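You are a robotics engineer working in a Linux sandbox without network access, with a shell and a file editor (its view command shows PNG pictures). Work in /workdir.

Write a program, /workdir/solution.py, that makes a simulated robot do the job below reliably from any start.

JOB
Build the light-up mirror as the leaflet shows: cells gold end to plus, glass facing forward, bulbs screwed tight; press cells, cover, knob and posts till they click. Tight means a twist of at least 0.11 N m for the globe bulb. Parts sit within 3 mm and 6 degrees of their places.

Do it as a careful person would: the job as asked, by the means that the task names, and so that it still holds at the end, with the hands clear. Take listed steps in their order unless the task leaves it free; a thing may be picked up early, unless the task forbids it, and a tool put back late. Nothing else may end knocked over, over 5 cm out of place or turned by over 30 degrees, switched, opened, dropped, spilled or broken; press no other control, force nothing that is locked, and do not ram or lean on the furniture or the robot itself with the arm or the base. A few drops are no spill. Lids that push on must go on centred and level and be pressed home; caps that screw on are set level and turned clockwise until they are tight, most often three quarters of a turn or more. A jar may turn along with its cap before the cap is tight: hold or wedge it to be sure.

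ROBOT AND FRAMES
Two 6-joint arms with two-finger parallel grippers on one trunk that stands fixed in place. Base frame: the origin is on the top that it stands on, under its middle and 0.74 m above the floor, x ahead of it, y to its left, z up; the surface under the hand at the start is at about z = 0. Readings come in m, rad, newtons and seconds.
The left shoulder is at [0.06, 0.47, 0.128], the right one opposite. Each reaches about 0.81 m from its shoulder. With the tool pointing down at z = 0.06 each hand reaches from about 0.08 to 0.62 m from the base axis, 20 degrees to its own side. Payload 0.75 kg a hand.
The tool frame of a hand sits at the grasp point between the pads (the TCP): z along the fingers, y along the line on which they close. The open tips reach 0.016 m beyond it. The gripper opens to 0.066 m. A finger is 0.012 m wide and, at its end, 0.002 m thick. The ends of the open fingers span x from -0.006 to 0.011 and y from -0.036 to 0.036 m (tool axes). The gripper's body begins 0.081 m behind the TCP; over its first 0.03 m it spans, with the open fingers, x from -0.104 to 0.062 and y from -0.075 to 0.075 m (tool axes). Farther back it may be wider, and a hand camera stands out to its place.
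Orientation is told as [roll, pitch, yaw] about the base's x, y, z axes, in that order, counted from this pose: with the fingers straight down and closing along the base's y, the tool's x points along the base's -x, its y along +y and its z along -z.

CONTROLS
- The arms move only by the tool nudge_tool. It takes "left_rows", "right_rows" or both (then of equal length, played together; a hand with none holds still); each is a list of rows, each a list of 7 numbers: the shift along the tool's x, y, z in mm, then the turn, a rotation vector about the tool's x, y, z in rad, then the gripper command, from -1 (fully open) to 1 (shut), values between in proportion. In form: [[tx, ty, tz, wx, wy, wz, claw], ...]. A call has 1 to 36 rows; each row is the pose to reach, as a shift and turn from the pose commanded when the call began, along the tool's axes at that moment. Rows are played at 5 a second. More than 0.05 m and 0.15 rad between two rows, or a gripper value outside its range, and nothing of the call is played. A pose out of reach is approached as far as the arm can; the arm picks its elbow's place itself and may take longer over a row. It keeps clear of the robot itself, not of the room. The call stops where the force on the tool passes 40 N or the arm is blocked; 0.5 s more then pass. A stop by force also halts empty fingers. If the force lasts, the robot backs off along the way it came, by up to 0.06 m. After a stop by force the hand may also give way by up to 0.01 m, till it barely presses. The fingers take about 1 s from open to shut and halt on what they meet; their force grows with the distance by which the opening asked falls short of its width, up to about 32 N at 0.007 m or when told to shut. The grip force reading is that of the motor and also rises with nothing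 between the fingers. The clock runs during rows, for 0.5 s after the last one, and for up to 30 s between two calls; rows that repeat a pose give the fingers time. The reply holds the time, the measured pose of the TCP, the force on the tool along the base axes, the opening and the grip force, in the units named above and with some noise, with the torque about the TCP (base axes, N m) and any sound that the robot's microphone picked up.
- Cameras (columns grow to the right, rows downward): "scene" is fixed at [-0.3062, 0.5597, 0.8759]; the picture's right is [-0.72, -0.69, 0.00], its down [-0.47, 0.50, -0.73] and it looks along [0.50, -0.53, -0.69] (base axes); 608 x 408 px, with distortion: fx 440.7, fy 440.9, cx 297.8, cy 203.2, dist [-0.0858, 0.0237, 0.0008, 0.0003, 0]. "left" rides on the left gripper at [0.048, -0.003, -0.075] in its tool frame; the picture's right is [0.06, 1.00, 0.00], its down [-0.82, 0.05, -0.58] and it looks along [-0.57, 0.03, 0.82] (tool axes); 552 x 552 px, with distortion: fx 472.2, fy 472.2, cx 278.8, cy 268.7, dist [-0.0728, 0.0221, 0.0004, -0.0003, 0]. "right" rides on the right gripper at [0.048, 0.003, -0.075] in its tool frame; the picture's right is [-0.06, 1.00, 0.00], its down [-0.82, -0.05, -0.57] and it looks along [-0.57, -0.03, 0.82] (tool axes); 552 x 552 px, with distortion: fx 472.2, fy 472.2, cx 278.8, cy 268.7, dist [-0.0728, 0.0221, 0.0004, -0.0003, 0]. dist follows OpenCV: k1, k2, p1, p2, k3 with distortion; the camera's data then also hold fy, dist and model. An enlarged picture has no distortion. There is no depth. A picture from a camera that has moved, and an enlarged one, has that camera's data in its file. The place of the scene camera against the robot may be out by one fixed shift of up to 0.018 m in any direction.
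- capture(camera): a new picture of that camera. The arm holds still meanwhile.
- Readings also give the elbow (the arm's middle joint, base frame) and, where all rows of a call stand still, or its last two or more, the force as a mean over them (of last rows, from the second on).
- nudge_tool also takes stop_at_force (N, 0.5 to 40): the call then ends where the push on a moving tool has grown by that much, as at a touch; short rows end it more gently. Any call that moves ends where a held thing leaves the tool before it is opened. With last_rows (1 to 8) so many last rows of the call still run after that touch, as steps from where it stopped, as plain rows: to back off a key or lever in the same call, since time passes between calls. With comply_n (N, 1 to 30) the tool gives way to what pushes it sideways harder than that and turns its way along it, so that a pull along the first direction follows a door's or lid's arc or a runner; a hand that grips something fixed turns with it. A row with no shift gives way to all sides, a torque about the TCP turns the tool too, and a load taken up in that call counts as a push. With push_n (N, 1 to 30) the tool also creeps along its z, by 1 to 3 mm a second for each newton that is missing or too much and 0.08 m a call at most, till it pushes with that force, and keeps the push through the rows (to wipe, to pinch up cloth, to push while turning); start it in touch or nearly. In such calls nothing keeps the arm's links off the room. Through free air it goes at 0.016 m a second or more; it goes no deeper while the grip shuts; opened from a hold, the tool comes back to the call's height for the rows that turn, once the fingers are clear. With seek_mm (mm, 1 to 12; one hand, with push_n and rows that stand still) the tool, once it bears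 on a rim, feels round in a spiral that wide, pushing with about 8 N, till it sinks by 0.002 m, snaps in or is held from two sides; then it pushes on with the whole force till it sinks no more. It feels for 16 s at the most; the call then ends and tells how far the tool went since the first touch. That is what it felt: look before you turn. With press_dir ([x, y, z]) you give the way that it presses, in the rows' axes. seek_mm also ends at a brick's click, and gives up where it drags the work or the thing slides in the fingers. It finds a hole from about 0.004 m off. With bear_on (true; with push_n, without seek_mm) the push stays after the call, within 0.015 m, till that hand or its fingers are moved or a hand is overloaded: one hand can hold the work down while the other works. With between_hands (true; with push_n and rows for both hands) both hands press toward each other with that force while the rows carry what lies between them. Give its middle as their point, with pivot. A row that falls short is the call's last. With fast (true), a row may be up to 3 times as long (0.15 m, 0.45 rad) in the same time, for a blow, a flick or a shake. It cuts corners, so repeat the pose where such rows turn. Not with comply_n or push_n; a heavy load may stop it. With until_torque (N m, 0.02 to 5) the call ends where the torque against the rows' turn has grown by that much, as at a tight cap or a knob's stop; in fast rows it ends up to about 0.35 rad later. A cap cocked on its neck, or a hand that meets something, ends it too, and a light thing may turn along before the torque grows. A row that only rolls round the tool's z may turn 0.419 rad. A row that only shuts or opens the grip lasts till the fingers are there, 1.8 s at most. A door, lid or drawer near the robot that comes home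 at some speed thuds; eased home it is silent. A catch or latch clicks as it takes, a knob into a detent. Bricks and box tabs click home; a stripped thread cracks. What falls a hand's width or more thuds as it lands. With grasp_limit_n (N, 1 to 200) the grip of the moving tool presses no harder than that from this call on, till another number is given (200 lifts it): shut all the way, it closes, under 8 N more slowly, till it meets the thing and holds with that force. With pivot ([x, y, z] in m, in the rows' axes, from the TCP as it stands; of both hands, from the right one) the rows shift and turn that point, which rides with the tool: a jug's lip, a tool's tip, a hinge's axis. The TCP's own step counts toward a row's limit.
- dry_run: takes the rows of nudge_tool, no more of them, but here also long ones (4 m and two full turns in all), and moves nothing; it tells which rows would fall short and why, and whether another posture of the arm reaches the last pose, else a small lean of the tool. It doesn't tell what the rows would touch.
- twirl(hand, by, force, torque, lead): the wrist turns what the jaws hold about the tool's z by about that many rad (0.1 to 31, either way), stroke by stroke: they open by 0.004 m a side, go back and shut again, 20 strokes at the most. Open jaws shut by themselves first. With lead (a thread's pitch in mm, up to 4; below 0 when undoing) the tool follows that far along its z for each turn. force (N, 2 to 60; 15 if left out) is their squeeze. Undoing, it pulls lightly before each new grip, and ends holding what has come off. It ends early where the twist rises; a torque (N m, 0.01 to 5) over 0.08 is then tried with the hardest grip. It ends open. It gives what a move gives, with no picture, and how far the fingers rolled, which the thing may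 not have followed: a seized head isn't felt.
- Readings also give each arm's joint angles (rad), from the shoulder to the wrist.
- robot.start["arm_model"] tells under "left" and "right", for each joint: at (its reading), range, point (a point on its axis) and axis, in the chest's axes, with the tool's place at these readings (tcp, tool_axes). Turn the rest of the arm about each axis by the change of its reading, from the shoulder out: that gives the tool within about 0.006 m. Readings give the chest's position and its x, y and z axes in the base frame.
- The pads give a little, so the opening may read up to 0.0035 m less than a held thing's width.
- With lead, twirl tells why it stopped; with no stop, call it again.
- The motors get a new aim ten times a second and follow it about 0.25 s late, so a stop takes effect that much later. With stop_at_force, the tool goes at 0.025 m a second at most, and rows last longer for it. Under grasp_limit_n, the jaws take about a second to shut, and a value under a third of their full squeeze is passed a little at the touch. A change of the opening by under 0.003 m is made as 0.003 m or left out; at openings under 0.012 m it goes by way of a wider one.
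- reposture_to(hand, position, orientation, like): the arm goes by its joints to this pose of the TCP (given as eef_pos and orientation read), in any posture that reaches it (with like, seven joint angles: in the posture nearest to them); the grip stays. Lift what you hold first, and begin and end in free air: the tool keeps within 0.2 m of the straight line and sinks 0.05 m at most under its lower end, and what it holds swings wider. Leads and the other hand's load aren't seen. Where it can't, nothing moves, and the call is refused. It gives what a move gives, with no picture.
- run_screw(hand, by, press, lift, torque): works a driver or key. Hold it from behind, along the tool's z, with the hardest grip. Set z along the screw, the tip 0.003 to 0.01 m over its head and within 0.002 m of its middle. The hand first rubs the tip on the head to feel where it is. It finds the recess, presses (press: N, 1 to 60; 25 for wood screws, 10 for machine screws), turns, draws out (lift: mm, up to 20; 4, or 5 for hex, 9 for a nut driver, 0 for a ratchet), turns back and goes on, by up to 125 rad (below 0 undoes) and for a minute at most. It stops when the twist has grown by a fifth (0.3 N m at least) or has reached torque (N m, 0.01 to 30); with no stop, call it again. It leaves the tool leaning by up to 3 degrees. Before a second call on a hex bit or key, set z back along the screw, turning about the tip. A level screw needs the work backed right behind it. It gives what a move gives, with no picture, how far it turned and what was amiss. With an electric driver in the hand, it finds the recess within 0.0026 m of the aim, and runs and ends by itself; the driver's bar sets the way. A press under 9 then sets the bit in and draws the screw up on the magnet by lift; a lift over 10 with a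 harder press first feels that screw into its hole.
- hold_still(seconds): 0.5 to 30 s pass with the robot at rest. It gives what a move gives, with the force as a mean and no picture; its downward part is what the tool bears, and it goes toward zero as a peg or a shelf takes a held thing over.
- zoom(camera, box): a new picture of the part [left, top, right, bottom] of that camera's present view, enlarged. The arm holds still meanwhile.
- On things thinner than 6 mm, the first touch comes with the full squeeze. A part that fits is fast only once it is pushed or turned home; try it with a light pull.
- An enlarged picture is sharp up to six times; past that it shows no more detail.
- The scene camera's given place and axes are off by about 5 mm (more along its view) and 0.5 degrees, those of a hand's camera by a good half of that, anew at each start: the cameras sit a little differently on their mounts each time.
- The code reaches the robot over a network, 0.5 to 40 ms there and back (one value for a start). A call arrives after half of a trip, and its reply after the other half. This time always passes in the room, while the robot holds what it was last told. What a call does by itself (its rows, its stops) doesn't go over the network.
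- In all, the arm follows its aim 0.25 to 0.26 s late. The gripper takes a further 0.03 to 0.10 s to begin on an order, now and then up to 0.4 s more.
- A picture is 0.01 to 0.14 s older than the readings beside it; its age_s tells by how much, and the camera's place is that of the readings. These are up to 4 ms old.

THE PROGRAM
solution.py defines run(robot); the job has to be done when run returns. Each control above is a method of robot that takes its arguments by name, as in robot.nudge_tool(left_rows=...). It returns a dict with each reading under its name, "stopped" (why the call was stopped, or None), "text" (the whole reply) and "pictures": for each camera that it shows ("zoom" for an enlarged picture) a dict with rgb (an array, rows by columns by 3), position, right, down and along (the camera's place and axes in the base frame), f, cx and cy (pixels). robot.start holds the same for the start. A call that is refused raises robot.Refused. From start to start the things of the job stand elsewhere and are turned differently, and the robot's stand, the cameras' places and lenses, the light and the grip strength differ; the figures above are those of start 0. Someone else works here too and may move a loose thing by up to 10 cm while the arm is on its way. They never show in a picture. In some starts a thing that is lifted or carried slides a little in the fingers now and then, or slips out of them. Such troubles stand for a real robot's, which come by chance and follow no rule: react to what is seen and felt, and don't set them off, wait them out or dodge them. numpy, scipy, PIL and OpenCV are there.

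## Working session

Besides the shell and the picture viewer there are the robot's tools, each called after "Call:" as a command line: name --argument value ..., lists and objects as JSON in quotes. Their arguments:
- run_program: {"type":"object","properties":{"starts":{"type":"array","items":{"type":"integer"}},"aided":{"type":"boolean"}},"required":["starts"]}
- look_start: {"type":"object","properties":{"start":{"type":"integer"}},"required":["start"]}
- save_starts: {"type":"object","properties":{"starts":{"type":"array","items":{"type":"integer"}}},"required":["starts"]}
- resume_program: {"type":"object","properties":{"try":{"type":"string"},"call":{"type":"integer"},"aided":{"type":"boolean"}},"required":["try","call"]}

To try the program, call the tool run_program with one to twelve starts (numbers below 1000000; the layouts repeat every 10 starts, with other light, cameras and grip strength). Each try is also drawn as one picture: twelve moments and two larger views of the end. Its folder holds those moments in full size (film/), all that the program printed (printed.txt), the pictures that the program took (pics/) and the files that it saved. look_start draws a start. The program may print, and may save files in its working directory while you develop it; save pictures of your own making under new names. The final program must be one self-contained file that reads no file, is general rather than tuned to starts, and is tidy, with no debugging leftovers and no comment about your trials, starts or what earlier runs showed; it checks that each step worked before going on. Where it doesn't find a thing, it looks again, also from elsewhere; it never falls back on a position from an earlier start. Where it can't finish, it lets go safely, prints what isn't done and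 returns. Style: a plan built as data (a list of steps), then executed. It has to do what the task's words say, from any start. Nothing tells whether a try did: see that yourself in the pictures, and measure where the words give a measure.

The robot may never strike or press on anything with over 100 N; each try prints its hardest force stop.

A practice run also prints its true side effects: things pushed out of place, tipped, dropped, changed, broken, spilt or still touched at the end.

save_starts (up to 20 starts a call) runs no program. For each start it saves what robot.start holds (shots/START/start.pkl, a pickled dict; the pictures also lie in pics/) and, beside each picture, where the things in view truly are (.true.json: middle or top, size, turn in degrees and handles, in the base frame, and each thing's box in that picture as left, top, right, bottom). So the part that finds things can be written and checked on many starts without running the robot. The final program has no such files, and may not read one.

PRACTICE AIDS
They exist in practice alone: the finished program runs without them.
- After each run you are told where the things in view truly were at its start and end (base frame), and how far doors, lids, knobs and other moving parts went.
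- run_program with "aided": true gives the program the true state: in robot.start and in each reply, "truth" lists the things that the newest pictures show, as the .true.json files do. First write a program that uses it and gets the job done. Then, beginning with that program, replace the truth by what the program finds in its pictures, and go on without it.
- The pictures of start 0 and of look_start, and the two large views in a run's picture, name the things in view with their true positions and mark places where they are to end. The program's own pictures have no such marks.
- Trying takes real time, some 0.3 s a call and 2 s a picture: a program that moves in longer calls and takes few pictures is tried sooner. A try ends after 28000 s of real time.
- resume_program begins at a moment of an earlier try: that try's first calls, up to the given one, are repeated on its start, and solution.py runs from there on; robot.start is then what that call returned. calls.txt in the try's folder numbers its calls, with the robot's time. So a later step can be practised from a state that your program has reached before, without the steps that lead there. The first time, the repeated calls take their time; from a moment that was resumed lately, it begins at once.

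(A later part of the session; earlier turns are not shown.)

Call:
run_program --starts '[82,83,84,85,86,87,88,89,90,91,92,93]'

```text
start 82: the program ran to its end; ended at 1920 s after 1060 calls; force stops 0; side effects: none; picture: runs/034_start82/film.png
truly, at the start (base frame, m): mirror panel middle [0.184, 0.314, 0.066], turned -6.0 degrees; bulb rail middle [0.171, 0.19, 0.04], turned -6.0 degrees; round magnifier middle [0.177, 0.252, 0.055], turned -6.0 degrees; blue cell middle [0.166, -0.229, 0.031], turned -90.0 degrees; blue cell middle [0.165, -0.315, 0.031], turned -90.0 degrees; battery cover middle [0.091, -0.237, 0.033], turned -90.0 degrees; dimmer knob middle [0.091, -0.327, 0.031], turned -90.0 degrees; grooved post middle [0.093, 0.261, 0.084], turned -96.0 degrees; grooved post middle [0.262, 0.243, 0.084], turned -96.0 degrees; globe bulb middle [0.224, -0.232, 0.035], turned -90.0 degrees; globe bulb middle [0.224, -0.312, 0.035], turned -90.0 degrees; globe bulb middle [0.284, -0.233, 0.035], turned -90.0 degrees; globe bulb middle [0.284, -0.313, 0.035], turned -90.0 degrees; mirror leaflet middle [0.446, 0.0, 0.133], turned -90.0 degrees; mirror plinth middle [0.176, 0.0, 0.021], turned -90.0 degrees; frame holder middle [0.177, 0.252, 0.012], turned -96.0 degrees
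truly, at the end (base frame, m): mirror panel middle [0.221, -0.002, 0.09], turned -90.0 degrees; bulb rail middle [0.221, -0.001, 0.166], turned -91.0 degrees; round magnifier middle [0.145, -0.092, 0.055], turned -90.0 degrees; battery cover middle [0.151, 0.061, 0.035], turned -90.0 degrees; dimmer knob middle [0.146, -0.03, 0.039], turned -91.0 degrees; grooved post middle [0.221, 0.099, 0.084], turned -90.0 degrees; grooved post middle [0.22, -0.101, 0.084], turned -90.0 degrees; globe bulb middle [0.222, 0.092, 0.194], turned -91.0 degrees; globe bulb middle [0.221, 0.03, 0.194], turned -90.0 degrees; globe bulb middle [0.221, -0.032, 0.194], turned 171.0 degrees; globe bulb middle [0.22, -0.094, 0.194], turned -90.0 degrees; bulb holder middle [0.177, -0.275, 0.014], turned -91.0 degrees; frame holder middle [0.177, 0.253, 0.012], turned -96.0 degrees
the mirror is built

start 83: the program ran to its end; ended at 1793 s after 1007 calls; force stops 0; side effects: none; picture: runs/034_start83/film.png
truly, at the start (base frame, m): mirror panel middle [0.147, 0.311, 0.066], turned 2.0 degrees; bulb rail middle [0.151, 0.187, 0.04], turned 2.0 degrees; round magnifier middle [0.149, 0.249, 0.055], turned 2.0 degrees; blue cell middle [0.163, -0.211, 0.031], turned -96.0 degrees; blue cell middle [0.154, -0.297, 0.031], turned -96.0 degrees; battery cover middle [0.088, -0.212, 0.033], turned -96.0 degrees; dimmer knob middle [0.078, -0.301, 0.031], turned -96.0 degrees; grooved post middle [0.064, 0.246, 0.084], turned -88.0 degrees; grooved post middle [0.234, 0.251, 0.084], turned -88.0 degrees; globe bulb middle [0.22, -0.22, 0.035], turned -96.0 degrees; globe bulb middle [0.212, -0.3, 0.035], turned -96.0 degrees; globe bulb middle [0.28, -0.227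, 0.035], turned -96.0 degrees; globe bulb middle [0.272, -0.306, 0.035], turned -96.0 degrees; mirror leaflet middle [0.442, -0.003, 0.133], turned -90.0 degrees; mirror plinth middle [0.176, 0.0, 0.021], turned -90.0 degrees; bulb holder middle [0.172, -0.256, 0.014], turned -96.0 degrees
truly, at the end (base frame, m): mirror panel middle [0.22, -0.002, 0.09], turned -90.0 degrees; bulb rail middle [0.221, -0.001, 0.166], turned -91.0 degrees; round magnifier middle [0.145, -0.092, 0.055], turned -90.0 degrees; battery cover middle [0.151, 0.062, 0.035], turned -90.0 degrees; dimmer knob middle [0.146, -0.03, 0.039], turned -91.0 degrees; grooved post middle [0.221, 0.099, 0.084], turned -90.0 degrees; grooved post middle [0.221, -0.101, 0.084], turned -90.0 degrees; globe bulb middle [0.222, 0.092, 0.194], turned -91.0 degrees; globe bulb middle [0.221, 0.03, 0.194], turned -90.0 degrees; globe bulb middle [0.221, -0.032, 0.194], turned -90.0 degrees; globe bulb middle [0.22, -0.094, 0.194], turned -90.0 degrees; bulb holder middle [0.169, -0.258, 0.014], turned -96.0 degrees; frame holder middle [0.148, 0.251, 0.012], turned -88.0 degrees
the mirror is built

start 84: the program ran to its end; ended at 2092 s after 1191 calls; force stops 0; side effects: none; picture: runs/034_start84/film.png
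truly, at the start (base frame, m): mirror panel middle [0.146, 0.301, 0.066], turned -4.0 degrees; bulb rail middle [0.137, 0.177, 0.04], turned -4.0 degrees; round magnifier middle [0.141, 0.239, 0.055], turned -4.0 degrees; blue cell middle [0.169, -0.218, 0.031], turned -95.0 degrees; blue cell middle [0.162, -0.303, 0.031], turned -95.0 degrees; battery cover middle [0.094, -0.219, 0.033], turned -95.0 degrees; dimmer knob middle [0.087, -0.309, 0.031], turned -95.0 degrees; grooved post middle [0.057, 0.245, 0.084], turned -94.0 degrees; grooved post middle [0.226, 0.233, 0.084], turned -94.0 degrees; globe bulb middle [0.227, -0.225, 0.035], turned -95.0 degrees; globe bulb middle [0.22, -0.305, 0.035], turned -95.0 degrees; globe bulb middle [0.287, -0.23, 0.035], turned -95.0 degrees; globe bulb middle [0.28, -0.31, 0.035], turned -95.0 degrees; bulb holder middle [0.179, -0.262, 0.014], turned -95.0 degrees; frame holder middle [0.141, 0.239, 0.012], turned -94.0 degrees; mirror leaflet middle [0.435, -0.001, 0.133], turned -90.0 degrees
truly, at the end (base frame, m): mirror panel middle [0.22, -0.002, 0.09], turned -90.0 degrees; bulb rail middle [0.221, -0.002, 0.166], turned -91.0 degrees; round magnifier middle [0.145, -0.093, 0.055], turned -91.0 degrees; battery cover middle [0.152, 0.061, 0.035], turned -90.0 degrees; dimmer knob middle [0.146, -0.031, 0.039], turned -90.0 degrees; grooved post middle [0.222, 0.099, 0.084], turned -90.0 degrees; grooved post middle [0.221, -0.101, 0.084], turned -90.0 degrees; globe bulb middle [0.222, 0.091, 0.194], turned -91.0 degrees; globe bulb middle [0.222, 0.029, 0.194], turned -90.0 degrees; globe bulb middle [0.221, -0.033, 0.194], turned -90.0 degrees; globe bulb middle [0.22, -0.095, 0.194], turned -90.0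 degrees; bulb holder middle [0.177, -0.265, 0.014], turned -96.0 degrees; frame holder middle [0.141, 0.24, 0.012], turned -94.0 degrees
the mirror is built

start 85: the program ran to its end; ended at 1947 s after 1082 calls; force stops 0; side effects: none; picture: runs/034_start85/film.png
truly, at the start (base frame, m): mirror panel middle [0.155, 0.338, 0.066], turned 16.0 degrees; bulb rail middle [0.189, 0.219, 0.04], turned 16.0 degrees; round magnifier middle [0.172, 0.278, 0.055], turned 16.0 degrees; blue cell middle [0.16, -0.224, 0.031], turned -86.0 degrees; blue cell middle [0.167, -0.31, 0.031], turned -86.0 degrees; battery cover middle [0.086, -0.238, 0.033], turned -86.0 degrees; dimmer knob middle [0.093, -0.327, 0.031], turned -86.0 degrees; grooved post middle [0.09, 0.255, 0.084], turned -74.0 degrees; grooved post middle [0.254, 0.302, 0.084], turned -74.0 degrees; globe bulb middle [0.219, -0.222, 0.035], turned -86.0 degrees; globe bulb middle [0.225, -0.302, 0.035], turned -86.0 degrees; globe bulb middle [0.278, -0.218, 0.035], turned -86.0 degrees; globe bulb middle [0.285, -0.298, 0.035], turned -86.0 degrees; bulb holder middle [0.177, -0.266, 0.014], turned -86.0 degrees; frame holder middle [0.172, 0.278, 0.012], turned -74.0 degrees
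truly, at the end (base frame, m): mirror panel middle [0.22, -0.002, 0.09], turned -91.0 degrees; bulb rail middle [0.221, -0.001, 0.166], turned -91.0 degrees; round magnifier middle [0.145, -0.092, 0.055], turned -91.0 degrees; battery cover middle [0.152, 0.062, 0.035], turned -91.0 degrees; dimmer knob middle [0.146, -0.03, 0.039], turned -89.0 degrees; grooved post middle [0.222, 0.099, 0.084], turned -91.0 degrees; grooved post middle [0.22, -0.101, 0.084], turned -90.0 degrees; globe bulb middle [0.222, 0.092, 0.194], turned -91.0 degrees; globe bulb middle [0.221, 0.03, 0.194], turned -91.0 degrees; globe bulb middle [0.221, -0.032, 0.194], turned -105.0 degrees; globe bulb middle [0.22, -0.094, 0.194], turned -89.0 degrees; bulb holder middle [0.171, -0.27, 0.014], turned -87.0 degrees; frame holder middle [0.171, 0.279, 0.012], turned -74.0 degrees
the mirror is built

start 86: the program ran to its end; ended at 2136 s after 1059 calls; force stops 0; side effects: none; picture: runs/034_start86/film.png
truly, at the start (base frame, m): mirror panel middle [0.147, 0.334, 0.066], turned 20.0 degrees; bulb rail middle [0.189, 0.217, 0.04], turned 20.0 degrees; round magnifier middle [0.168, 0.275, 0.055], turned 20.0 degrees; blue cell middle [0.168, -0.198, 0.031], turned -94.0 degrees; blue cell middle [0.162, -0.284, 0.031], turned -94.0 degrees; battery cover middle [0.093, -0.201, 0.033], turned -94.0 degrees; dimmer knob middle [0.087, -0.29, 0.031], turned -94.0 degrees; grooved post middle [0.088, 0.247, 0.084], turned -70.0 degrees; grooved post middle [0.248, 0.304, 0.084], turned -70.0 degrees; globe bulb middle [0.226, -0.205, 0.035], turned -94.0 degrees; globe bulb middle [0.221, -0.285, 0.035], turned -94.0 degrees; globe bulb middle [0.286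, -0.209, 0.035], turned -94.0 degrees; globe bulb middle [0.28, -0.289, 0.035], turned -94.0 degrees; frame holder middle [0.168, 0.275, 0.012], turned -70.0 degrees; bulb holder middle [0.179, -0.242, 0.014], turned -94.0 degrees
truly, at the end (base frame, m): mirror panel middle [0.221, 0.0, 0.09], turned -90.0 degrees; bulb rail middle [0.221, 0.001, 0.166], turned -90.0 degrees; round magnifier middle [0.168, 0.276, 0.055], turned 20.0 degrees; battery cover middle [0.151, 0.063, 0.035], turned -90.0 degrees; dimmer knob middle [0.146, -0.029, 0.039], turned -90.0 degrees; grooved post middle [0.221, 0.101, 0.084], turned -90.0 degrees; grooved post middle [0.221, -0.099, 0.084], turned -90.0 degrees; globe bulb middle [0.222, 0.094, 0.194], turned -91.0 degrees; globe bulb middle [0.221, 0.032, 0.194], turned -91.0 degrees; globe bulb middle [0.283, -0.214, 0.035], turned -93.0 degrees; globe bulb middle [0.277, -0.294, 0.035], turned -95.0 degrees; frame holder middle [0.168, 0.276, 0.012], turned -70.0 degrees; bulb holder middle [0.176, -0.246, 0.014], turned -95.0 degrees
mirror: it is not as it was
rail: it is not as it was
bulb: the rail is not where it was
bulb: the rail is not where it was
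bulb: the rail is not where it was
bulb: the rail is not where it was
bulb: the rail is not where it was
bulb: the rail is not where it was
bulb: the rail is not where it was
bulb: the rail is not where it was
bulb: the rail is not where it was
giving up: the bulb cannot be fitted
not done: set bulb, screw bulb, set bulb, screw bulb, set magnifier

start 87: the program ran to its end; ended at 2034 s after 1062 calls; force stops 0; side effects: none; picture: runs/034_start87/film.png
truly, at the start (base frame, m): mirror panel middle [0.17, 0.326, 0.066], turned 4.0 degrees; bulb rail middle [0.18, 0.202, 0.04], turned 4.0 degrees; round magnifier middle [0.175, 0.264, 0.055], turned 4.0 degrees; blue cell middle [0.165, -0.209, 0.031], turned -96.0 degrees; blue cell middle [0.156, -0.295, 0.031], turned -96.0 degrees; battery cover middle [0.09, -0.21, 0.033], turned -96.0 degrees; dimmer knob middle [0.081, -0.299, 0.031], turned -96.0 degrees; grooved post middle [0.09, 0.257, 0.084], turned -86.0 degrees; grooved post middle [0.26, 0.27, 0.084], turned -86.0 degrees; globe bulb middle [0.223, -0.218, 0.035], turned -96.0 degrees; globe bulb middle [0.215, -0.298, 0.035], turned -96.0 degrees; globe bulb middle [0.283, -0.225, 0.035], turned -96.0 degrees; globe bulb middle [0.274, -0.304, 0.035], turned -96.0 degrees; bulb holder middle [0.174, -0.254, 0.014], turned -96.0 degrees; frame holder middle [0.175, 0.264, 0.012], turned -86.0 degrees; mirror leaflet middle [0.443, 0.014, 0.133], turned -88.0 degrees
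truly, at the end (base frame, m): mirror panel middle [0.22, -0.002, 0.09], turned -90.0 degrees; bulb rail middle [0.221, -0.002, 0.166], turned -91.0 degrees; round magnifier middle [0.145, -0.093, 0.055], turned -90.0 degrees; battery cover middle [0.151, 0.061, 0.035], turned -90.0 degrees; dimmer knob middle [0.146, -0.031, 0.039], turned -168.0 degrees; grooved post middle [0.221, 0.099, 0.084], turned -90.0 degrees; grooved post middle [0.22, -0.101, 0.084], turned -90.0 degrees; globe bulb middle [0.222, 0.091, 0.194], turned -91.0 degrees; globe bulb middle [0.221, 0.029, 0.194], turned -90.0 degrees; globe bulb middle [0.22, -0.033, 0.194], turned -90.0 degrees; globe bulb middle [0.22, -0.095, 0.194], turned -90.0 degrees; frame holder middle [0.174, 0.266, 0.012], turned -86.0 degrees; bulb holder middle [0.171, -0.257, 0.014], turned -97.0 degrees; mirror leaflet middle [0.443, 0.014, 0.133], turned -88.0 degrees
knob: it is not where it was
the mirror is built

start 88: the program ran to its end; ended at 1924 s after 1039 calls; force stops 0; side effects: none; picture: runs/034_start88/film.png
truly, at the start (base frame, m): mirror panel middle [0.183, 0.333, 0.066], turned -2.0 degrees; bulb rail middle [0.178, 0.209, 0.04], turned -2.0 degrees; round magnifier middle [0.18, 0.271, 0.055], turned -2.0 degrees; blue cell middle [0.163, -0.231, 0.031], turned -89.0 degrees; blue cell middle [0.165, -0.317, 0.031], turned -89.0 degrees; battery cover middle [0.089, -0.24, 0.033], turned -89.0 degrees; dimmer knob middle [0.091, -0.33, 0.031], turned -89.0 degrees; grooved post middle [0.095, 0.274, 0.084], turned -92.0 degrees; grooved post middle [0.265, 0.268, 0.084], turned -92.0 degrees; globe bulb middle [0.222, -0.232, 0.035], turned -89.0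 degrees; globe bulb middle [0.224, -0.312, 0.035], turned -89.0 degrees; globe bulb middle [0.282, -0.231, 0.035], turned -89.0 degrees; globe bulb middle [0.284, -0.311, 0.035], turned -89.0 degrees; bulb holder middle [0.178, -0.273, 0.014], turned -89.0 degrees; frame holder middle [0.18, 0.271, 0.012], turned -92.0 degrees
truly, at the end (base frame, m): mirror panel middle [0.221, -0.001, 0.09], turned -90.0 degrees; bulb rail middle [0.221, 0.0, 0.166], turned -90.0 degrees; round magnifier middle [0.146, -0.092, 0.055], turned -90.0 degrees; battery cover middle [0.151, 0.062, 0.035], turned -90.0 degrees; dimmer knob middle [0.146, -0.03, 0.039], turned -91.0 degrees; grooved post middle [0.222, 0.1, 0.084], turned -90.0 degrees; grooved post middle [0.221, -0.1, 0.084], turned -90.0 degrees; globe bulb middle [0.222, 0.093, 0.194], turned -91.0 degrees; globe bulb middle [0.221, 0.031, 0.194], turned -90.0 degrees; globe bulb middle [0.221, -0.031, 0.194], turned -90.0 degrees; globe bulb middle [0.221, -0.093, 0.194], turned -90.0 degrees; frame holder middle [0.18, 0.272, 0.012], turned -92.0 degrees; bulb holder middle [0.176, -0.276, 0.014], turned -89.0 degrees; mirror leaflet middle [0.436, 0.007, 0.133], turned -91.0 degrees
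the mirror is built

start 89: the program ran to its end; ended at 1890 s after 1049 calls; force stops 0; side effects: none; picture: runs/034_start89/film.png
truly, at the start (base frame, m): mirror panel middle [0.158, 0.306, 0.066], turned -7.0 degrees; bulb rail middle [0.143, 0.183, 0.04], turned -7.0 degrees; round magnifier middle [0.151, 0.244, 0.055], turned -7.0 degrees; blue cell middle [0.168, -0.224, 0.031], turned -90.0 degrees; blue cell middle [0.168, -0.31, 0.031], turned -90.0 degrees; battery cover middle [0.094, -0.231, 0.033], turned -90.0 degrees; dimmer knob middle [0.093, -0.321, 0.031], turned -90.0 degrees; grooved post middle [0.066, 0.254, 0.084], turned -97.0 degrees; grooved post middle [0.235, 0.234, 0.084], turned -97.0 degrees; globe bulb middle [0.227, -0.227, 0.035], turned -90.0 degrees; globe bulb middle [0.226, -0.307, 0.035], turned -90.0 degrees; globe bulb middle [0.287, -0.228, 0.035], turned -90.0 degrees; globe bulb middle [0.286, -0.308, 0.035], turned -90.0 degrees; bulb holder middle [0.181, -0.267, 0.014], turned -90.0 degrees; frame holder middle [0.151, 0.244, 0.012], turned -97.0 degrees; mirror leaflet middle [0.434, 0.005, 0.133], turned -90.0 degrees
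truly, at the end (base frame, m): mirror panel middle [0.221, -0.002, 0.09], turned -90.0 degrees; bulb rail middle [0.221, -0.002, 0.166], turned -91.0 degrees; round magnifier middle [0.145, -0.093, 0.055], turned -90.0 degrees; battery cover middle [0.151, 0.061, 0.035], turned -90.0 degrees; dimmer knob middle [0.146, -0.031, 0.039], turned -90.0 degrees; grooved post middle [0.221, 0.099, 0.084], turned -90.0 degrees; grooved post middle [0.22, -0.101, 0.084], turned -90.0 degrees; globe bulb middle [0.222, 0.091, 0.194], turned -90.0 degrees; globe bulb middle [0.221, 0.029, 0.194], turned -90.0 degrees; globe bulb middle [0.22, -0.033, 0.194], turned -91.0 degrees; globe bulb middle [0.22, -0.095, 0.194], turned -90.0 degrees; bulb holder middle [0.179, -0.27, 0.014], turned -91.0 degrees; frame holder middle [0.151, 0.245, 0.012], turned -97.0 degrees; mirror leaflet middle [0.434, 0.005, 0.133], turned -90.0 degrees
the mirror is built

start 90: the program ran to its end; ended at 1962 s after 1066 calls; force stops 0; side effects: none; picture: runs/034_start90/film.png
truly, at the start (base frame, m): mirror panel middle [0.176, 0.325, 0.066], turned -6.0 degrees; bulb rail middle [0.163, 0.202, 0.04], turned -6.0 degrees; round magnifier middle [0.17, 0.264, 0.055], turned -6.0 degrees; blue cell middle [0.153, -0.197, 0.031], turned -90.0 degrees; blue cell middle [0.153, -0.283, 0.031], turned -90.0 degrees; battery cover middle [0.079, -0.205, 0.033], turned -90.0 degrees; dimmer knob middle [0.079, -0.295, 0.031], turned -90.0 degrees; grooved post middle [0.085, 0.272, 0.084], turned -96.0 degrees; grooved post middle [0.254, 0.255, 0.084], turned -96.0 degrees; globe bulb middle [0.212, -0.2, 0.035], turned -90.0 degrees; globe bulb middle [0.212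, -0.28, 0.035], turned -90.0 degrees; globe bulb middle [0.272, -0.2, 0.035], turned -90.0 degrees; globe bulb middle [0.272, -0.28, 0.035], turned -90.0 degrees; frame holder middle [0.17, 0.264, 0.012], turned -96.0 degrees; bulb holder middle [0.167, -0.24, 0.014], turned -90.0 degrees
truly, at the end (base frame, m): mirror panel middle [0.221, -0.001, 0.09], turned -90.0 degrees; bulb rail middle [0.221, -0.001, 0.166], turned -90.0 degrees; round magnifier middle [0.146, -0.092, 0.055], turned -90.0 degrees; battery cover middle [0.151, 0.061, 0.035], turned -90.0 degrees; dimmer knob middle [0.146, -0.031, 0.039], turned -90.0 degrees; grooved post middle [0.221, 0.1, 0.084], turned -90.0 degrees; grooved post middle [0.221, -0.1, 0.084], turned -90.0 degrees; globe bulb middle [0.221, 0.092, 0.194], turned -90.0 degrees; globe bulb middle [0.221, 0.03, 0.194], turned -90.0 degrees; globe bulb middle [0.221, -0.032, 0.194], turned -90.0 degrees; globe bulb middle [0.221, -0.094, 0.194], turned -90.0 degrees; frame holder middle [0.17, 0.264, 0.012], turned -96.0 degrees; bulb holder middle [0.164, -0.244, 0.014], turned -91.0 degrees; mirror leaflet middle [0.434, 0.016, 0.133], turned -93.0 degrees
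cell: the right arm was stopped
the mirror is built

start 91: the program ran to its end; ended at 2018 s after 1078 calls; force stops 0; side effects: none; picture: runs/034_start91/film.png
truly, at the start (base frame, m): mirror panel middle [0.161, 0.341, 0.066], turned 13.0 degrees; bulb rail middle [0.189, 0.22, 0.04], turned 13.0 degrees; round magnifier middle [0.175, 0.28, 0.055], turned 13.0 degrees; blue cell middle [0.158, -0.219, 0.031], turned -92.0 degrees; blue cell middle [0.154, -0.305, 0.031], turned -92.0 degrees; battery cover middle [0.083, -0.223, 0.033], turned -92.0 degrees; dimmer knob middle [0.079, -0.313, 0.031], turned -92.0 degrees; grooved post middle [0.092, 0.261, 0.084], turned -77.0 degrees; grooved post middle [0.258, 0.299, 0.084], turned -77.0 degrees; globe bulb middle [0.216, -0.224, 0.035], turned -92.0 degrees; globe bulb middle [0.213, -0.304, 0.035], turned -92.0 degrees; globe bulb middle [0.276, -0.227, 0.035], turned -92.0 degrees; globe bulb middle [0.273, -0.307, 0.035], turned -92.0 degrees; bulb holder middle [0.169, -0.262, 0.014], turned -92.0 degrees; frame holder middle [0.175, 0.28, 0.012], turned -77.0 degrees
truly, at the end (base frame, m): mirror panel middle [0.22, -0.001, 0.09], turned -90.0 degrees; bulb rail middle [0.222, -0.001, 0.166], turned -90.0 degrees; round magnifier middle [0.146, -0.092, 0.055], turned -90.0 degrees; battery cover middle [0.151, 0.061, 0.035], turned -90.0 degrees; dimmer knob middle [0.146, -0.031, 0.039], turned -90.0 degrees; grooved post middle [0.221, 0.1, 0.084], turned -90.0 degrees; grooved post middle [0.221, -0.1, 0.084], turned -90.0 degrees; globe bulb middle [0.221, 0.092, 0.194], turned -90.0 degrees; globe bulb middle [0.222, 0.03, 0.194], turned -89.0 degrees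; globe bulb middle [0.222, -0.032, 0.194], turned -90.0 degrees; globe bulb middle [0.222, -0.094, 0.194], turned -89.0 degrees; frame holder middle [0.175, 0.281, 0.012], turned -77.0 degrees; bulb holder middle [0.166, -0.265, 0.014], turned -93.0 degrees
mirror: the left arm was stopped
the mirror is built

start 92: the program ran to its end; ended at 1952 s after 1039 calls; force stops 0; side effects: none; picture: runs/034_start92/film.png
truly, at the start (base frame, m): mirror panel middle [0.184, 0.314, 0.066], turned -6.0 degrees; bulb rail middle [0.171, 0.19, 0.04], turned -6.0 degrees; round magnifier middle [0.177, 0.252, 0.055], turned -6.0 degrees; blue cell middle [0.166, -0.229, 0.031], turned -90.0 degrees; blue cell middle [0.165, -0.315, 0.031], turned -90.0 degrees; battery cover middle [0.091, -0.237, 0.033], turned -90.0 degrees; dimmer knob middle [0.091, -0.327, 0.031], turned -90.0 degrees; grooved post middle [0.093, 0.261, 0.084], turned -96.0 degrees; grooved post middle [0.262, 0.243, 0.084], turned -96.0 degrees; globe bulb middle [0.224, -0.232, 0.035], turned -90.0 degrees; globe bulb middle [0.224, -0.312, 0.035], turned -90.0 degrees; globe bulb middle [0.284, -0.233, 0.035], turned -90.0 degrees; globe bulb middle [0.284, -0.313, 0.035], turned -90.0 degrees; frame holder middle [0.177, 0.252, 0.012], turned -96.0 degrees; bulb holder middle [0.179, -0.272, 0.014], turned -90.0 degrees
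truly, at the end (base frame, m): mirror panel middle [0.221, -0.002, 0.09], turned -90.0 degrees; bulb rail middle [0.221, -0.001, 0.166], turned -90.0 degrees; round magnifier middle [0.145, -0.092, 0.055], turned -90.0 degrees; battery cover middle [0.151, 0.061, 0.035], turned -90.0 degrees; dimmer knob middle [0.146, -0.031, 0.039], turned -90.0 degrees; grooved post middle [0.221, 0.099, 0.084], turned -90.0 degrees; grooved post middle [0.221, -0.101, 0.084], turned -90.0 degrees; globe bulb middle [0.221, 0.092, 0.194], turned -90.0 degrees; globe bulb middle [0.221, 0.03, 0.194], turned -90.0 degrees; globe bulb middle [0.221, -0.032, 0.194], turned 54.0 degrees; globe bulb middle [0.22, -0.094, 0.194], turned -90.0 degrees; bulb holder middle [0.176, -0.275, 0.014], turned -91.0 degrees; frame holder middle [0.177, 0.253, 0.012], turned -96.0 degrees
the mirror is built

start 93: the program ran to its end; ended at 1995 s after 1094 calls; force stops 0; side effects: none; picture: runs/034_start93/film.png
truly, at the start (base frame, m): mirror panel middle [0.147, 0.311, 0.066], turned 2.0 degrees; bulb rail middle [0.15, 0.187, 0.04], turned 2.0 degrees; round magnifier middle [0.149, 0.249, 0.055], turned 2.0 degrees; blue cell middle [0.163, -0.211, 0.031], turned -96.0 degrees; blue cell middle [0.154, -0.297, 0.031], turned -96.0 degrees; battery cover middle [0.088, -0.212, 0.033], turned -96.0 degrees; dimmer knob middle [0.079, -0.301, 0.031], turned -96.0 degrees; grooved post middle [0.064, 0.246, 0.084], turned -88.0 degrees; grooved post middle [0.234, 0.251, 0.084], turned -88.0 degrees; globe bulb middle [0.221, -0.22, 0.035], turned -96.0 degrees; globe bulb middle [0.212, -0.3, 0.035], turned -96.0 degrees; globe bulb middle [0.28, -0.226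, 0.035], turned -96.0 degrees; globe bulb middle [0.272, -0.306, 0.035], turned -96.0 degrees; bulb holder middle [0.172, -0.255, 0.014], turned -96.0 degrees; frame holder middle [0.149, 0.249, 0.012], turned -88.0 degrees
truly, at the end (base frame, m): mirror panel middle [0.22, -0.001, 0.09], turned -90.0 degrees; bulb rail middle [0.221, 0.0, 0.166], turned -90.0 degrees; round magnifier middle [0.146, -0.091, 0.055], turned -90.0 degrees; battery cover middle [0.151, 0.062, 0.035], turned -90.0 degrees; dimmer knob middle [0.146, -0.03, 0.039], turned -164.0 degrees; grooved post middle [0.221, 0.1, 0.084], turned -90.0 degrees; grooved post middle [0.22, -0.1, 0.084], turned -90.0 degrees; globe bulb middle [0.221, 0.093, 0.194], turned -91.0 degrees; globe bulb middle [0.221, 0.031, 0.194], turned -90.0 degrees; globe bulb middle [0.22, -0.031, 0.194], turned -90.0 degrees; globe bulb middle [0.22, -0.093, 0.194], turned -90.0 degrees; bulb holder middle [0.17, -0.257, 0.014], turned -96.0 degrees; frame holder middle [0.148, 0.251, 0.012], turned -88.0 degrees
knob: it is not where it was
the mirror is built
```

View /workdir/runs/034_start86/film.png

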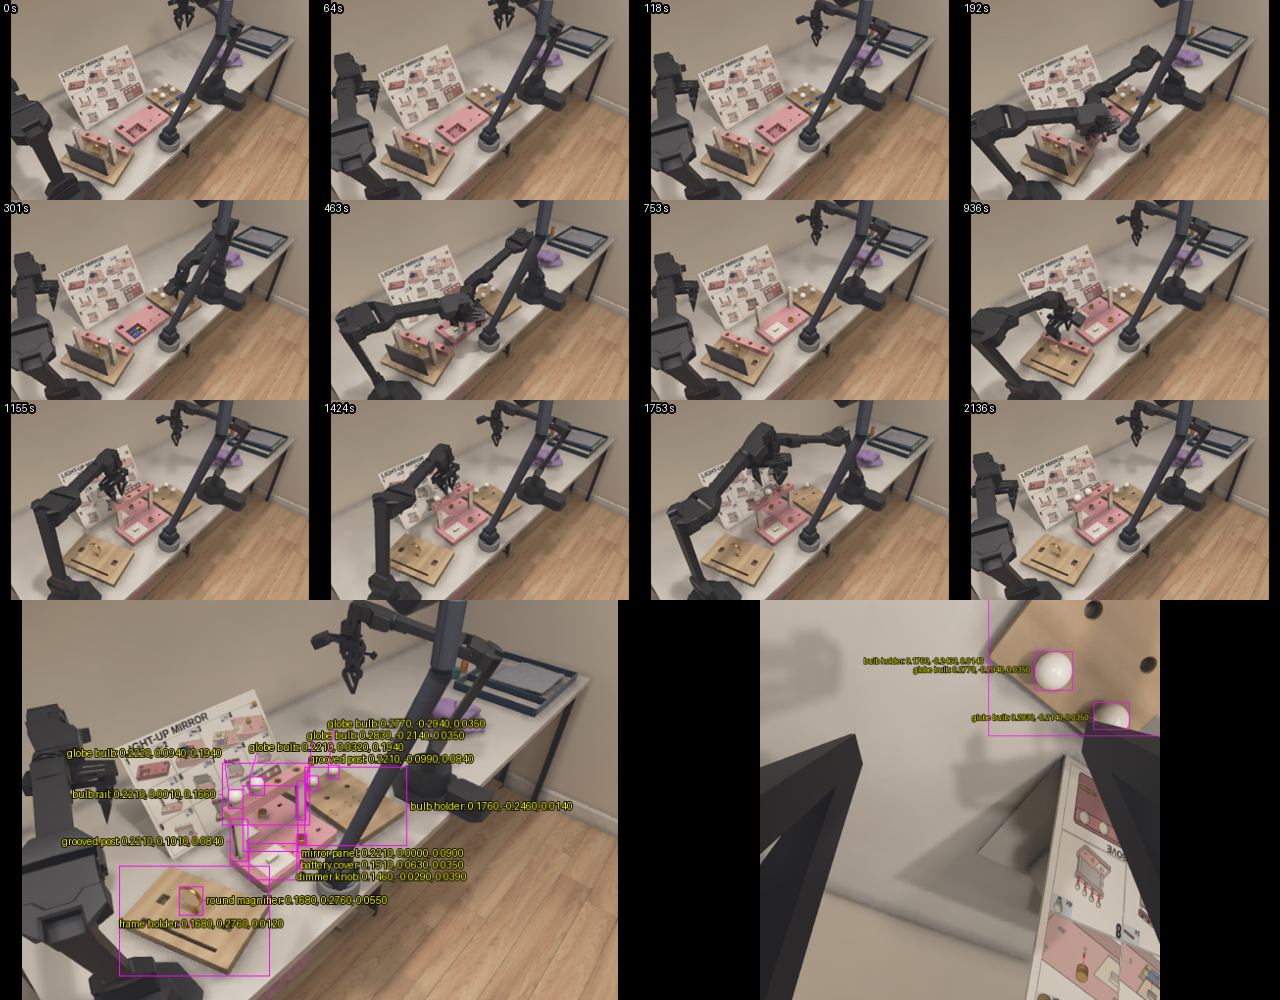

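```bash
cd /workdir
ls runs/034_start86 runs/034_start86/pics | head -30; ls runs/034_start86/pics | wc -l; cat src/dbg.py
```

```text
runs/034_start86:
calls.txt
film
film.png
pics
printed.txt
solution.py

runs/034_start86/pics:
000_left.json
000_left.png
000_right.json
000_right.png
000_scene.json
000_scene.png
001_zoom.json
001_zoom.png
005_zoom.json
005_zoom.png
008_zoom.json
008_zoom.png
013_zoom.json
013_zoom.png
017_zoom.json
017_zoom.png
021_zoom.json
021_zoom.png
025_zoom.json
025_zoom.png
029_zoom.json
512


import pickle, time, os, traceback
np.set_printoptions(precision=2, suppress=True, linewidth=170)
DBG = dict(n=0, tag='', log=[], keep=False, dir='.')
def overlay(vision, picture, sights=None):
    im = picture.rgb[..., ::-1].copy()
    for t in ([t for t in vision.things if t.known] + [t for t in (sights or {}) if t not in vision.things]):
        m = vision.visible(picture, t, t.pose)[0]
        if m.sum() < 2: continue
        px = vision.trace(picture, t, t.pose, m)[1].round().astype(int)
        im[px[:, 1], px[:, 0]] = (0, 255, 0) if sights is None or sights[t].good else (0, 0, 255)
    return im if picture.camera.name == 'scene' else im[::-1, ::-1].copy()
def said(sights): return ' '.join(f'{t.name[:6]}:{s.length:.0f}/{s.edges:.2f}/{s.colour:.2f}' + ('' if s.good else '!') for t, s in sights.items() if s.length > 0)
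def record(vision, picture, sights, what=''):
    DBG['n'] += 1; n = DBG['n']
    ok, jpg = cv2.imencode('.jpg', overlay(vision, picture, sights), [1, 90])
    cam = picture.camera
    DBG['log'].append(dict(n=n, tag=DBG['tag'], what=what, cam=cam.name, over=jpg, raw=cv2.imencode('.png', picture.rgb)[1] if DBG['keep'] else cv2.imencode('.jpg', picture.rgb, [1, 93])[1],
        f=picture.focal, c=picture.centre, pose=cam.pose, text=said(sights or {}),
        things=[(t.name, t.pose, sights[t].good if sights else None, getattr(t.parent, 'name', getattr(t.parent, 'side', None))) for t in vision.things if t.known],
        arms=[(a.pose, a.width, a.joints) for a in vision.arms], truth=DBG.get('last', {}).get('truth'), call=vision.cell.robot.n))
    note(f'  #{n} {cam.name[0]} {what}', said(sights or {}))
_fit, _acq = Vision.fit, Vision.acquire
def fit_(self, picture, things=None, start=None, widest=14):
    s = _fit(self, picture, things, start, widest)
    if not DBG.get('in'): record(self, picture, s)
    return s
def acq_(self, picture, things, *a, **k):
    DBG['in'] = True; t = time.time()
    r = _acq(self, picture, things, *a, **k); DBG['in'] = False
    if r or not k.get('bar', a[5] if len(a) > 5 else 0): record(self, picture, defaultdict(Sight, {t: self.judge(picture, t) for t in things if t.known}), f'acquire {things[0].name} {r:.2f} {time.time()-t:.0f}s')
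    return r
Vision.fit, Vision.acquire = fit_, acq_
_cal = Cell.calibrate
def cal_(self, arm):
    DBG['in'] = True; _cal(self, arm); DBG['in'] = False
Cell.calibrate = cal_
def calsum():
    c = sorted(DBG.pop('cal'), key=lambda r: -r[0]); best = c[0]
    other = next((r for r in c if norm(r[1] - best[1]) > 1.5), c[-1])
    return f"{best[0]:.2f} {best[1].round(1)} x{sum(norm(r[1] - best[1]) < 0.7 for r in c)} next {other[0]:.2f} {other[1].round(1)}"
def show(m): return np.r_[m[:3, 3], rotation_vector(m) / DEG].round(1)
TXT = []
def dump():
    pickle.dump(DBG.get('calls'), open(DBG['dir'] + '/calls.pkl', 'wb'))
    pickle.dump(DBG['log'], open(DBG['dir'] + '/log.pkl', 'wb')); open(DBG['dir'] + '/dbg.txt', 'w').write('\n'.join(TXT) + '\n')
_call = Cell.call
def call_(self, control, **k):
    r = _call(self, control, **k)
    if control != 'zoom': DBG['reply'] = r
    for a in self.arms:
        if a.side + '_rows' in k and a.command is not None:
            row = k[a.side + '_rows'][-1]; _, piv, ax = a._chain(a.joints); m = a._chain(a.joints)[0]
            J = np.c_[np.cross(ax, m[:3, 3] - piv) / 1000, ax]
            DBG.setdefault('calls', []).append(dict(n=self.robot.n, tag=DBG['tag'], side=a.side, cmd=a._invert(a.command @ pose(row[:3], row[3:6]), a.joints), q=a.joints, aim=a.aim, rows=len(k[a.side + '_rows']),
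                tau=J @ np.r_[r[a.side + '_ft_force'], r[a.side + '_wrist_torque']], F=r[a.side + '_ft_force'], J=J))
    odd = {a: b for a, b in r.items() if not any(w in a for w in ('eef', 'orient', 'force', 'torque', 'width', 'joint', 'elbow', 'chest', 'clock', 'text', 'pictures', 'truth', 'arm_model', 'allow', 'so far', 'stopped in')) and b}
    if control == 'zoom': odd = {a: b for a, b in odd.items() if a == 'heard'}
    if odd: note('   !', self.robot.n, control, {a: b for a, b in odd.items() if not a.startswith('stop') or a == 'stopped'})
    return r
Cell.call = call_
_print = print
def note(*a):
    if len(a) == 1 and a[0] is None: return
    s = ' '.join(str(np.round(x, 2)) if isinstance(x, float) else str(x) for x in a); TXT.append(s.replace('array', ''))
    if DBG.get('echo'): _print(TXT[-1])
def print(*a): note('PRINT', *a); _print(*a)
class Counter:
    def __init__(self, robot, start, n): self.robot, self.start, self.n, self.Refused = robot, start, n, robot.Refused
    def __getattr__(self, name):
        def f(**k):
            self.n += 1
            DBG['last'] = getattr(self.robot, name)(**k)
            return DBG['last']
        return f
ARMKEYS = 'joints aim lag trend command drag opening adrift width'.split()
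def save_state(cell, k):
    nodes = cell.things + cell.arms + [cell.table]
    st = {a: b for a, b in cell.robot.start.items() if a != 'pictures'}
    st['pictures'] = {n: {**p, 'rgb': p['rgb'].shape} if not isinstance(p['rgb'], tuple) else p for n, p in cell.robot.start['pictures'].items()}
    DBG.setdefault('states', {})[k] = dict(call=cell.robot.n, start=st, mean=cell.belief.mean.copy(), cov=cell.belief.cov.astype(np.float64).copy(),
        things=[(t.link.anchor.copy(), t.known, nodes.index(t.parent) if t.parent else None) for t in cell.things],
        arms=[{a: np.copy(getattr(arm, a)) if isinstance(getattr(arm, a), np.ndarray) else getattr(arm, a) for a in ARMKEYS} for arm in cell.arms],
        backdrop=[(p, s.corners) for p, s in cell.backdrop])
    pickle.dump(DBG['states'], open(DBG['dir'] + '/states.pkl', 'wb'))
def restore(cell, S):
    nodes = cell.things + cell.arms + [cell.table]
    cell.belief.mean, cell.belief.cov = S['mean'], S['cov']
    for t, (a, k, p) in zip(cell.things, S['things']): t.link.anchor, t.known, t.parent = a, k, (None if p is None else nodes[p])
    for arm, d in zip(cell.arms, S['arms']): arm.__dict__.update(d)
    cell.backdrop = [(p, Solid(c)) for p, c in S['backdrop']]
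STATE = None
def only(robot): return range(17)
_attempt, _bearings, _assign, _run = Fitting.attempt, get_bearings, assign, run
def attempt_(self):
    cell, k = self.cell, DBG['fittings'].index(self)
    if not self.tries: save_state(cell, k)
    DBG['tag'] = f"{k}{self.part.name}"; note('==', k, self.part.name, self.action, 'call', cell.robot.n, DBG.get('reply', {}).get('clock'))
    _attempt(self)
    if self.done: save_state(cell, k + 1)
    dump()
Fitting.attempt = attempt_
def assign(cell):
    DBG['fittings'] = fs = _assign(cell)
    for k, f in enumerate(fs): f.finished = bool(STATE and k < STATE['k'])
    return [f for k, f in enumerate(fs) if k in only(cell.robot) and not f.finished]
def get_bearings(cell):
    DBG['cell'] = cell
    if STATE: restore(cell, STATE)
    else: _bearings(cell); note([show(h.pose) for h in cell.holders])
def run(robot):
    t = time.time(); start, n = robot.start, 0
    if STATE:
        start, n = dict(STATE['start']), STATE['call']
        start['pictures'] = {a: {**p, 'rgb': np.zeros(p['rgb'], np.uint8)} for a, p in start['pictures'].items()}
    try: _run(Counter(robot, start, n))
    except Exception as e: TXT.append(traceback.format_exc()); _print('EXC', DBG['tag'], repr(e))
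    _print('real', int(time.time() - t), 'pics', DBG['n']); dump()
def tell(job, w):
    arm = job.arm; r = DBG['reply']
    return f"{w} j6 {arm.joints[5]:.2f} T {r[arm.side + '_wrist_torque'][2]} w {arm.width:.1f} {arm.pose[:3, 3] - (job.part.pose @ job.grasp)[:3, 3]}"
def keep_hunt(hunt, place):
    H = DBG.setdefault('hunts', [])
    H.append(dict(tag=DBG['tag'], name=hunt.part.name, pose=place, truth=DBG.get('last', {}).get('truth'), holders=[h.pose for h in hunt.cell.holders], nests=[h.pose @ p for h, p in hunt.cell.nests[hunt.part.name]], views=DBG.pop('views')))
    pickle.dump(H, open(DBG['dir'] + '/hunts.pkl', 'wb')); return len(H) - 1
_add = Hunt.add
def add_(self, picture):
    _add(self, picture); p, bodies, blots = self.views[-1]
    DBG.setdefault('views', []).append(dict(jpg=cv2.imencode('.jpg', p.rgb, [1, 96])[1], f=p.focal, cx=p.centre[0], cy=p.centre[1], pose=p.camera.pose, truth=DBG.get('last', {}).get('truth'), blots=blots.astype(np.float32),
        bodies=[(m, [(s.corners.astype(np.float32), s.openings) for s in solids]) for m, solids in bodies]))
Hunt.add = add_
```

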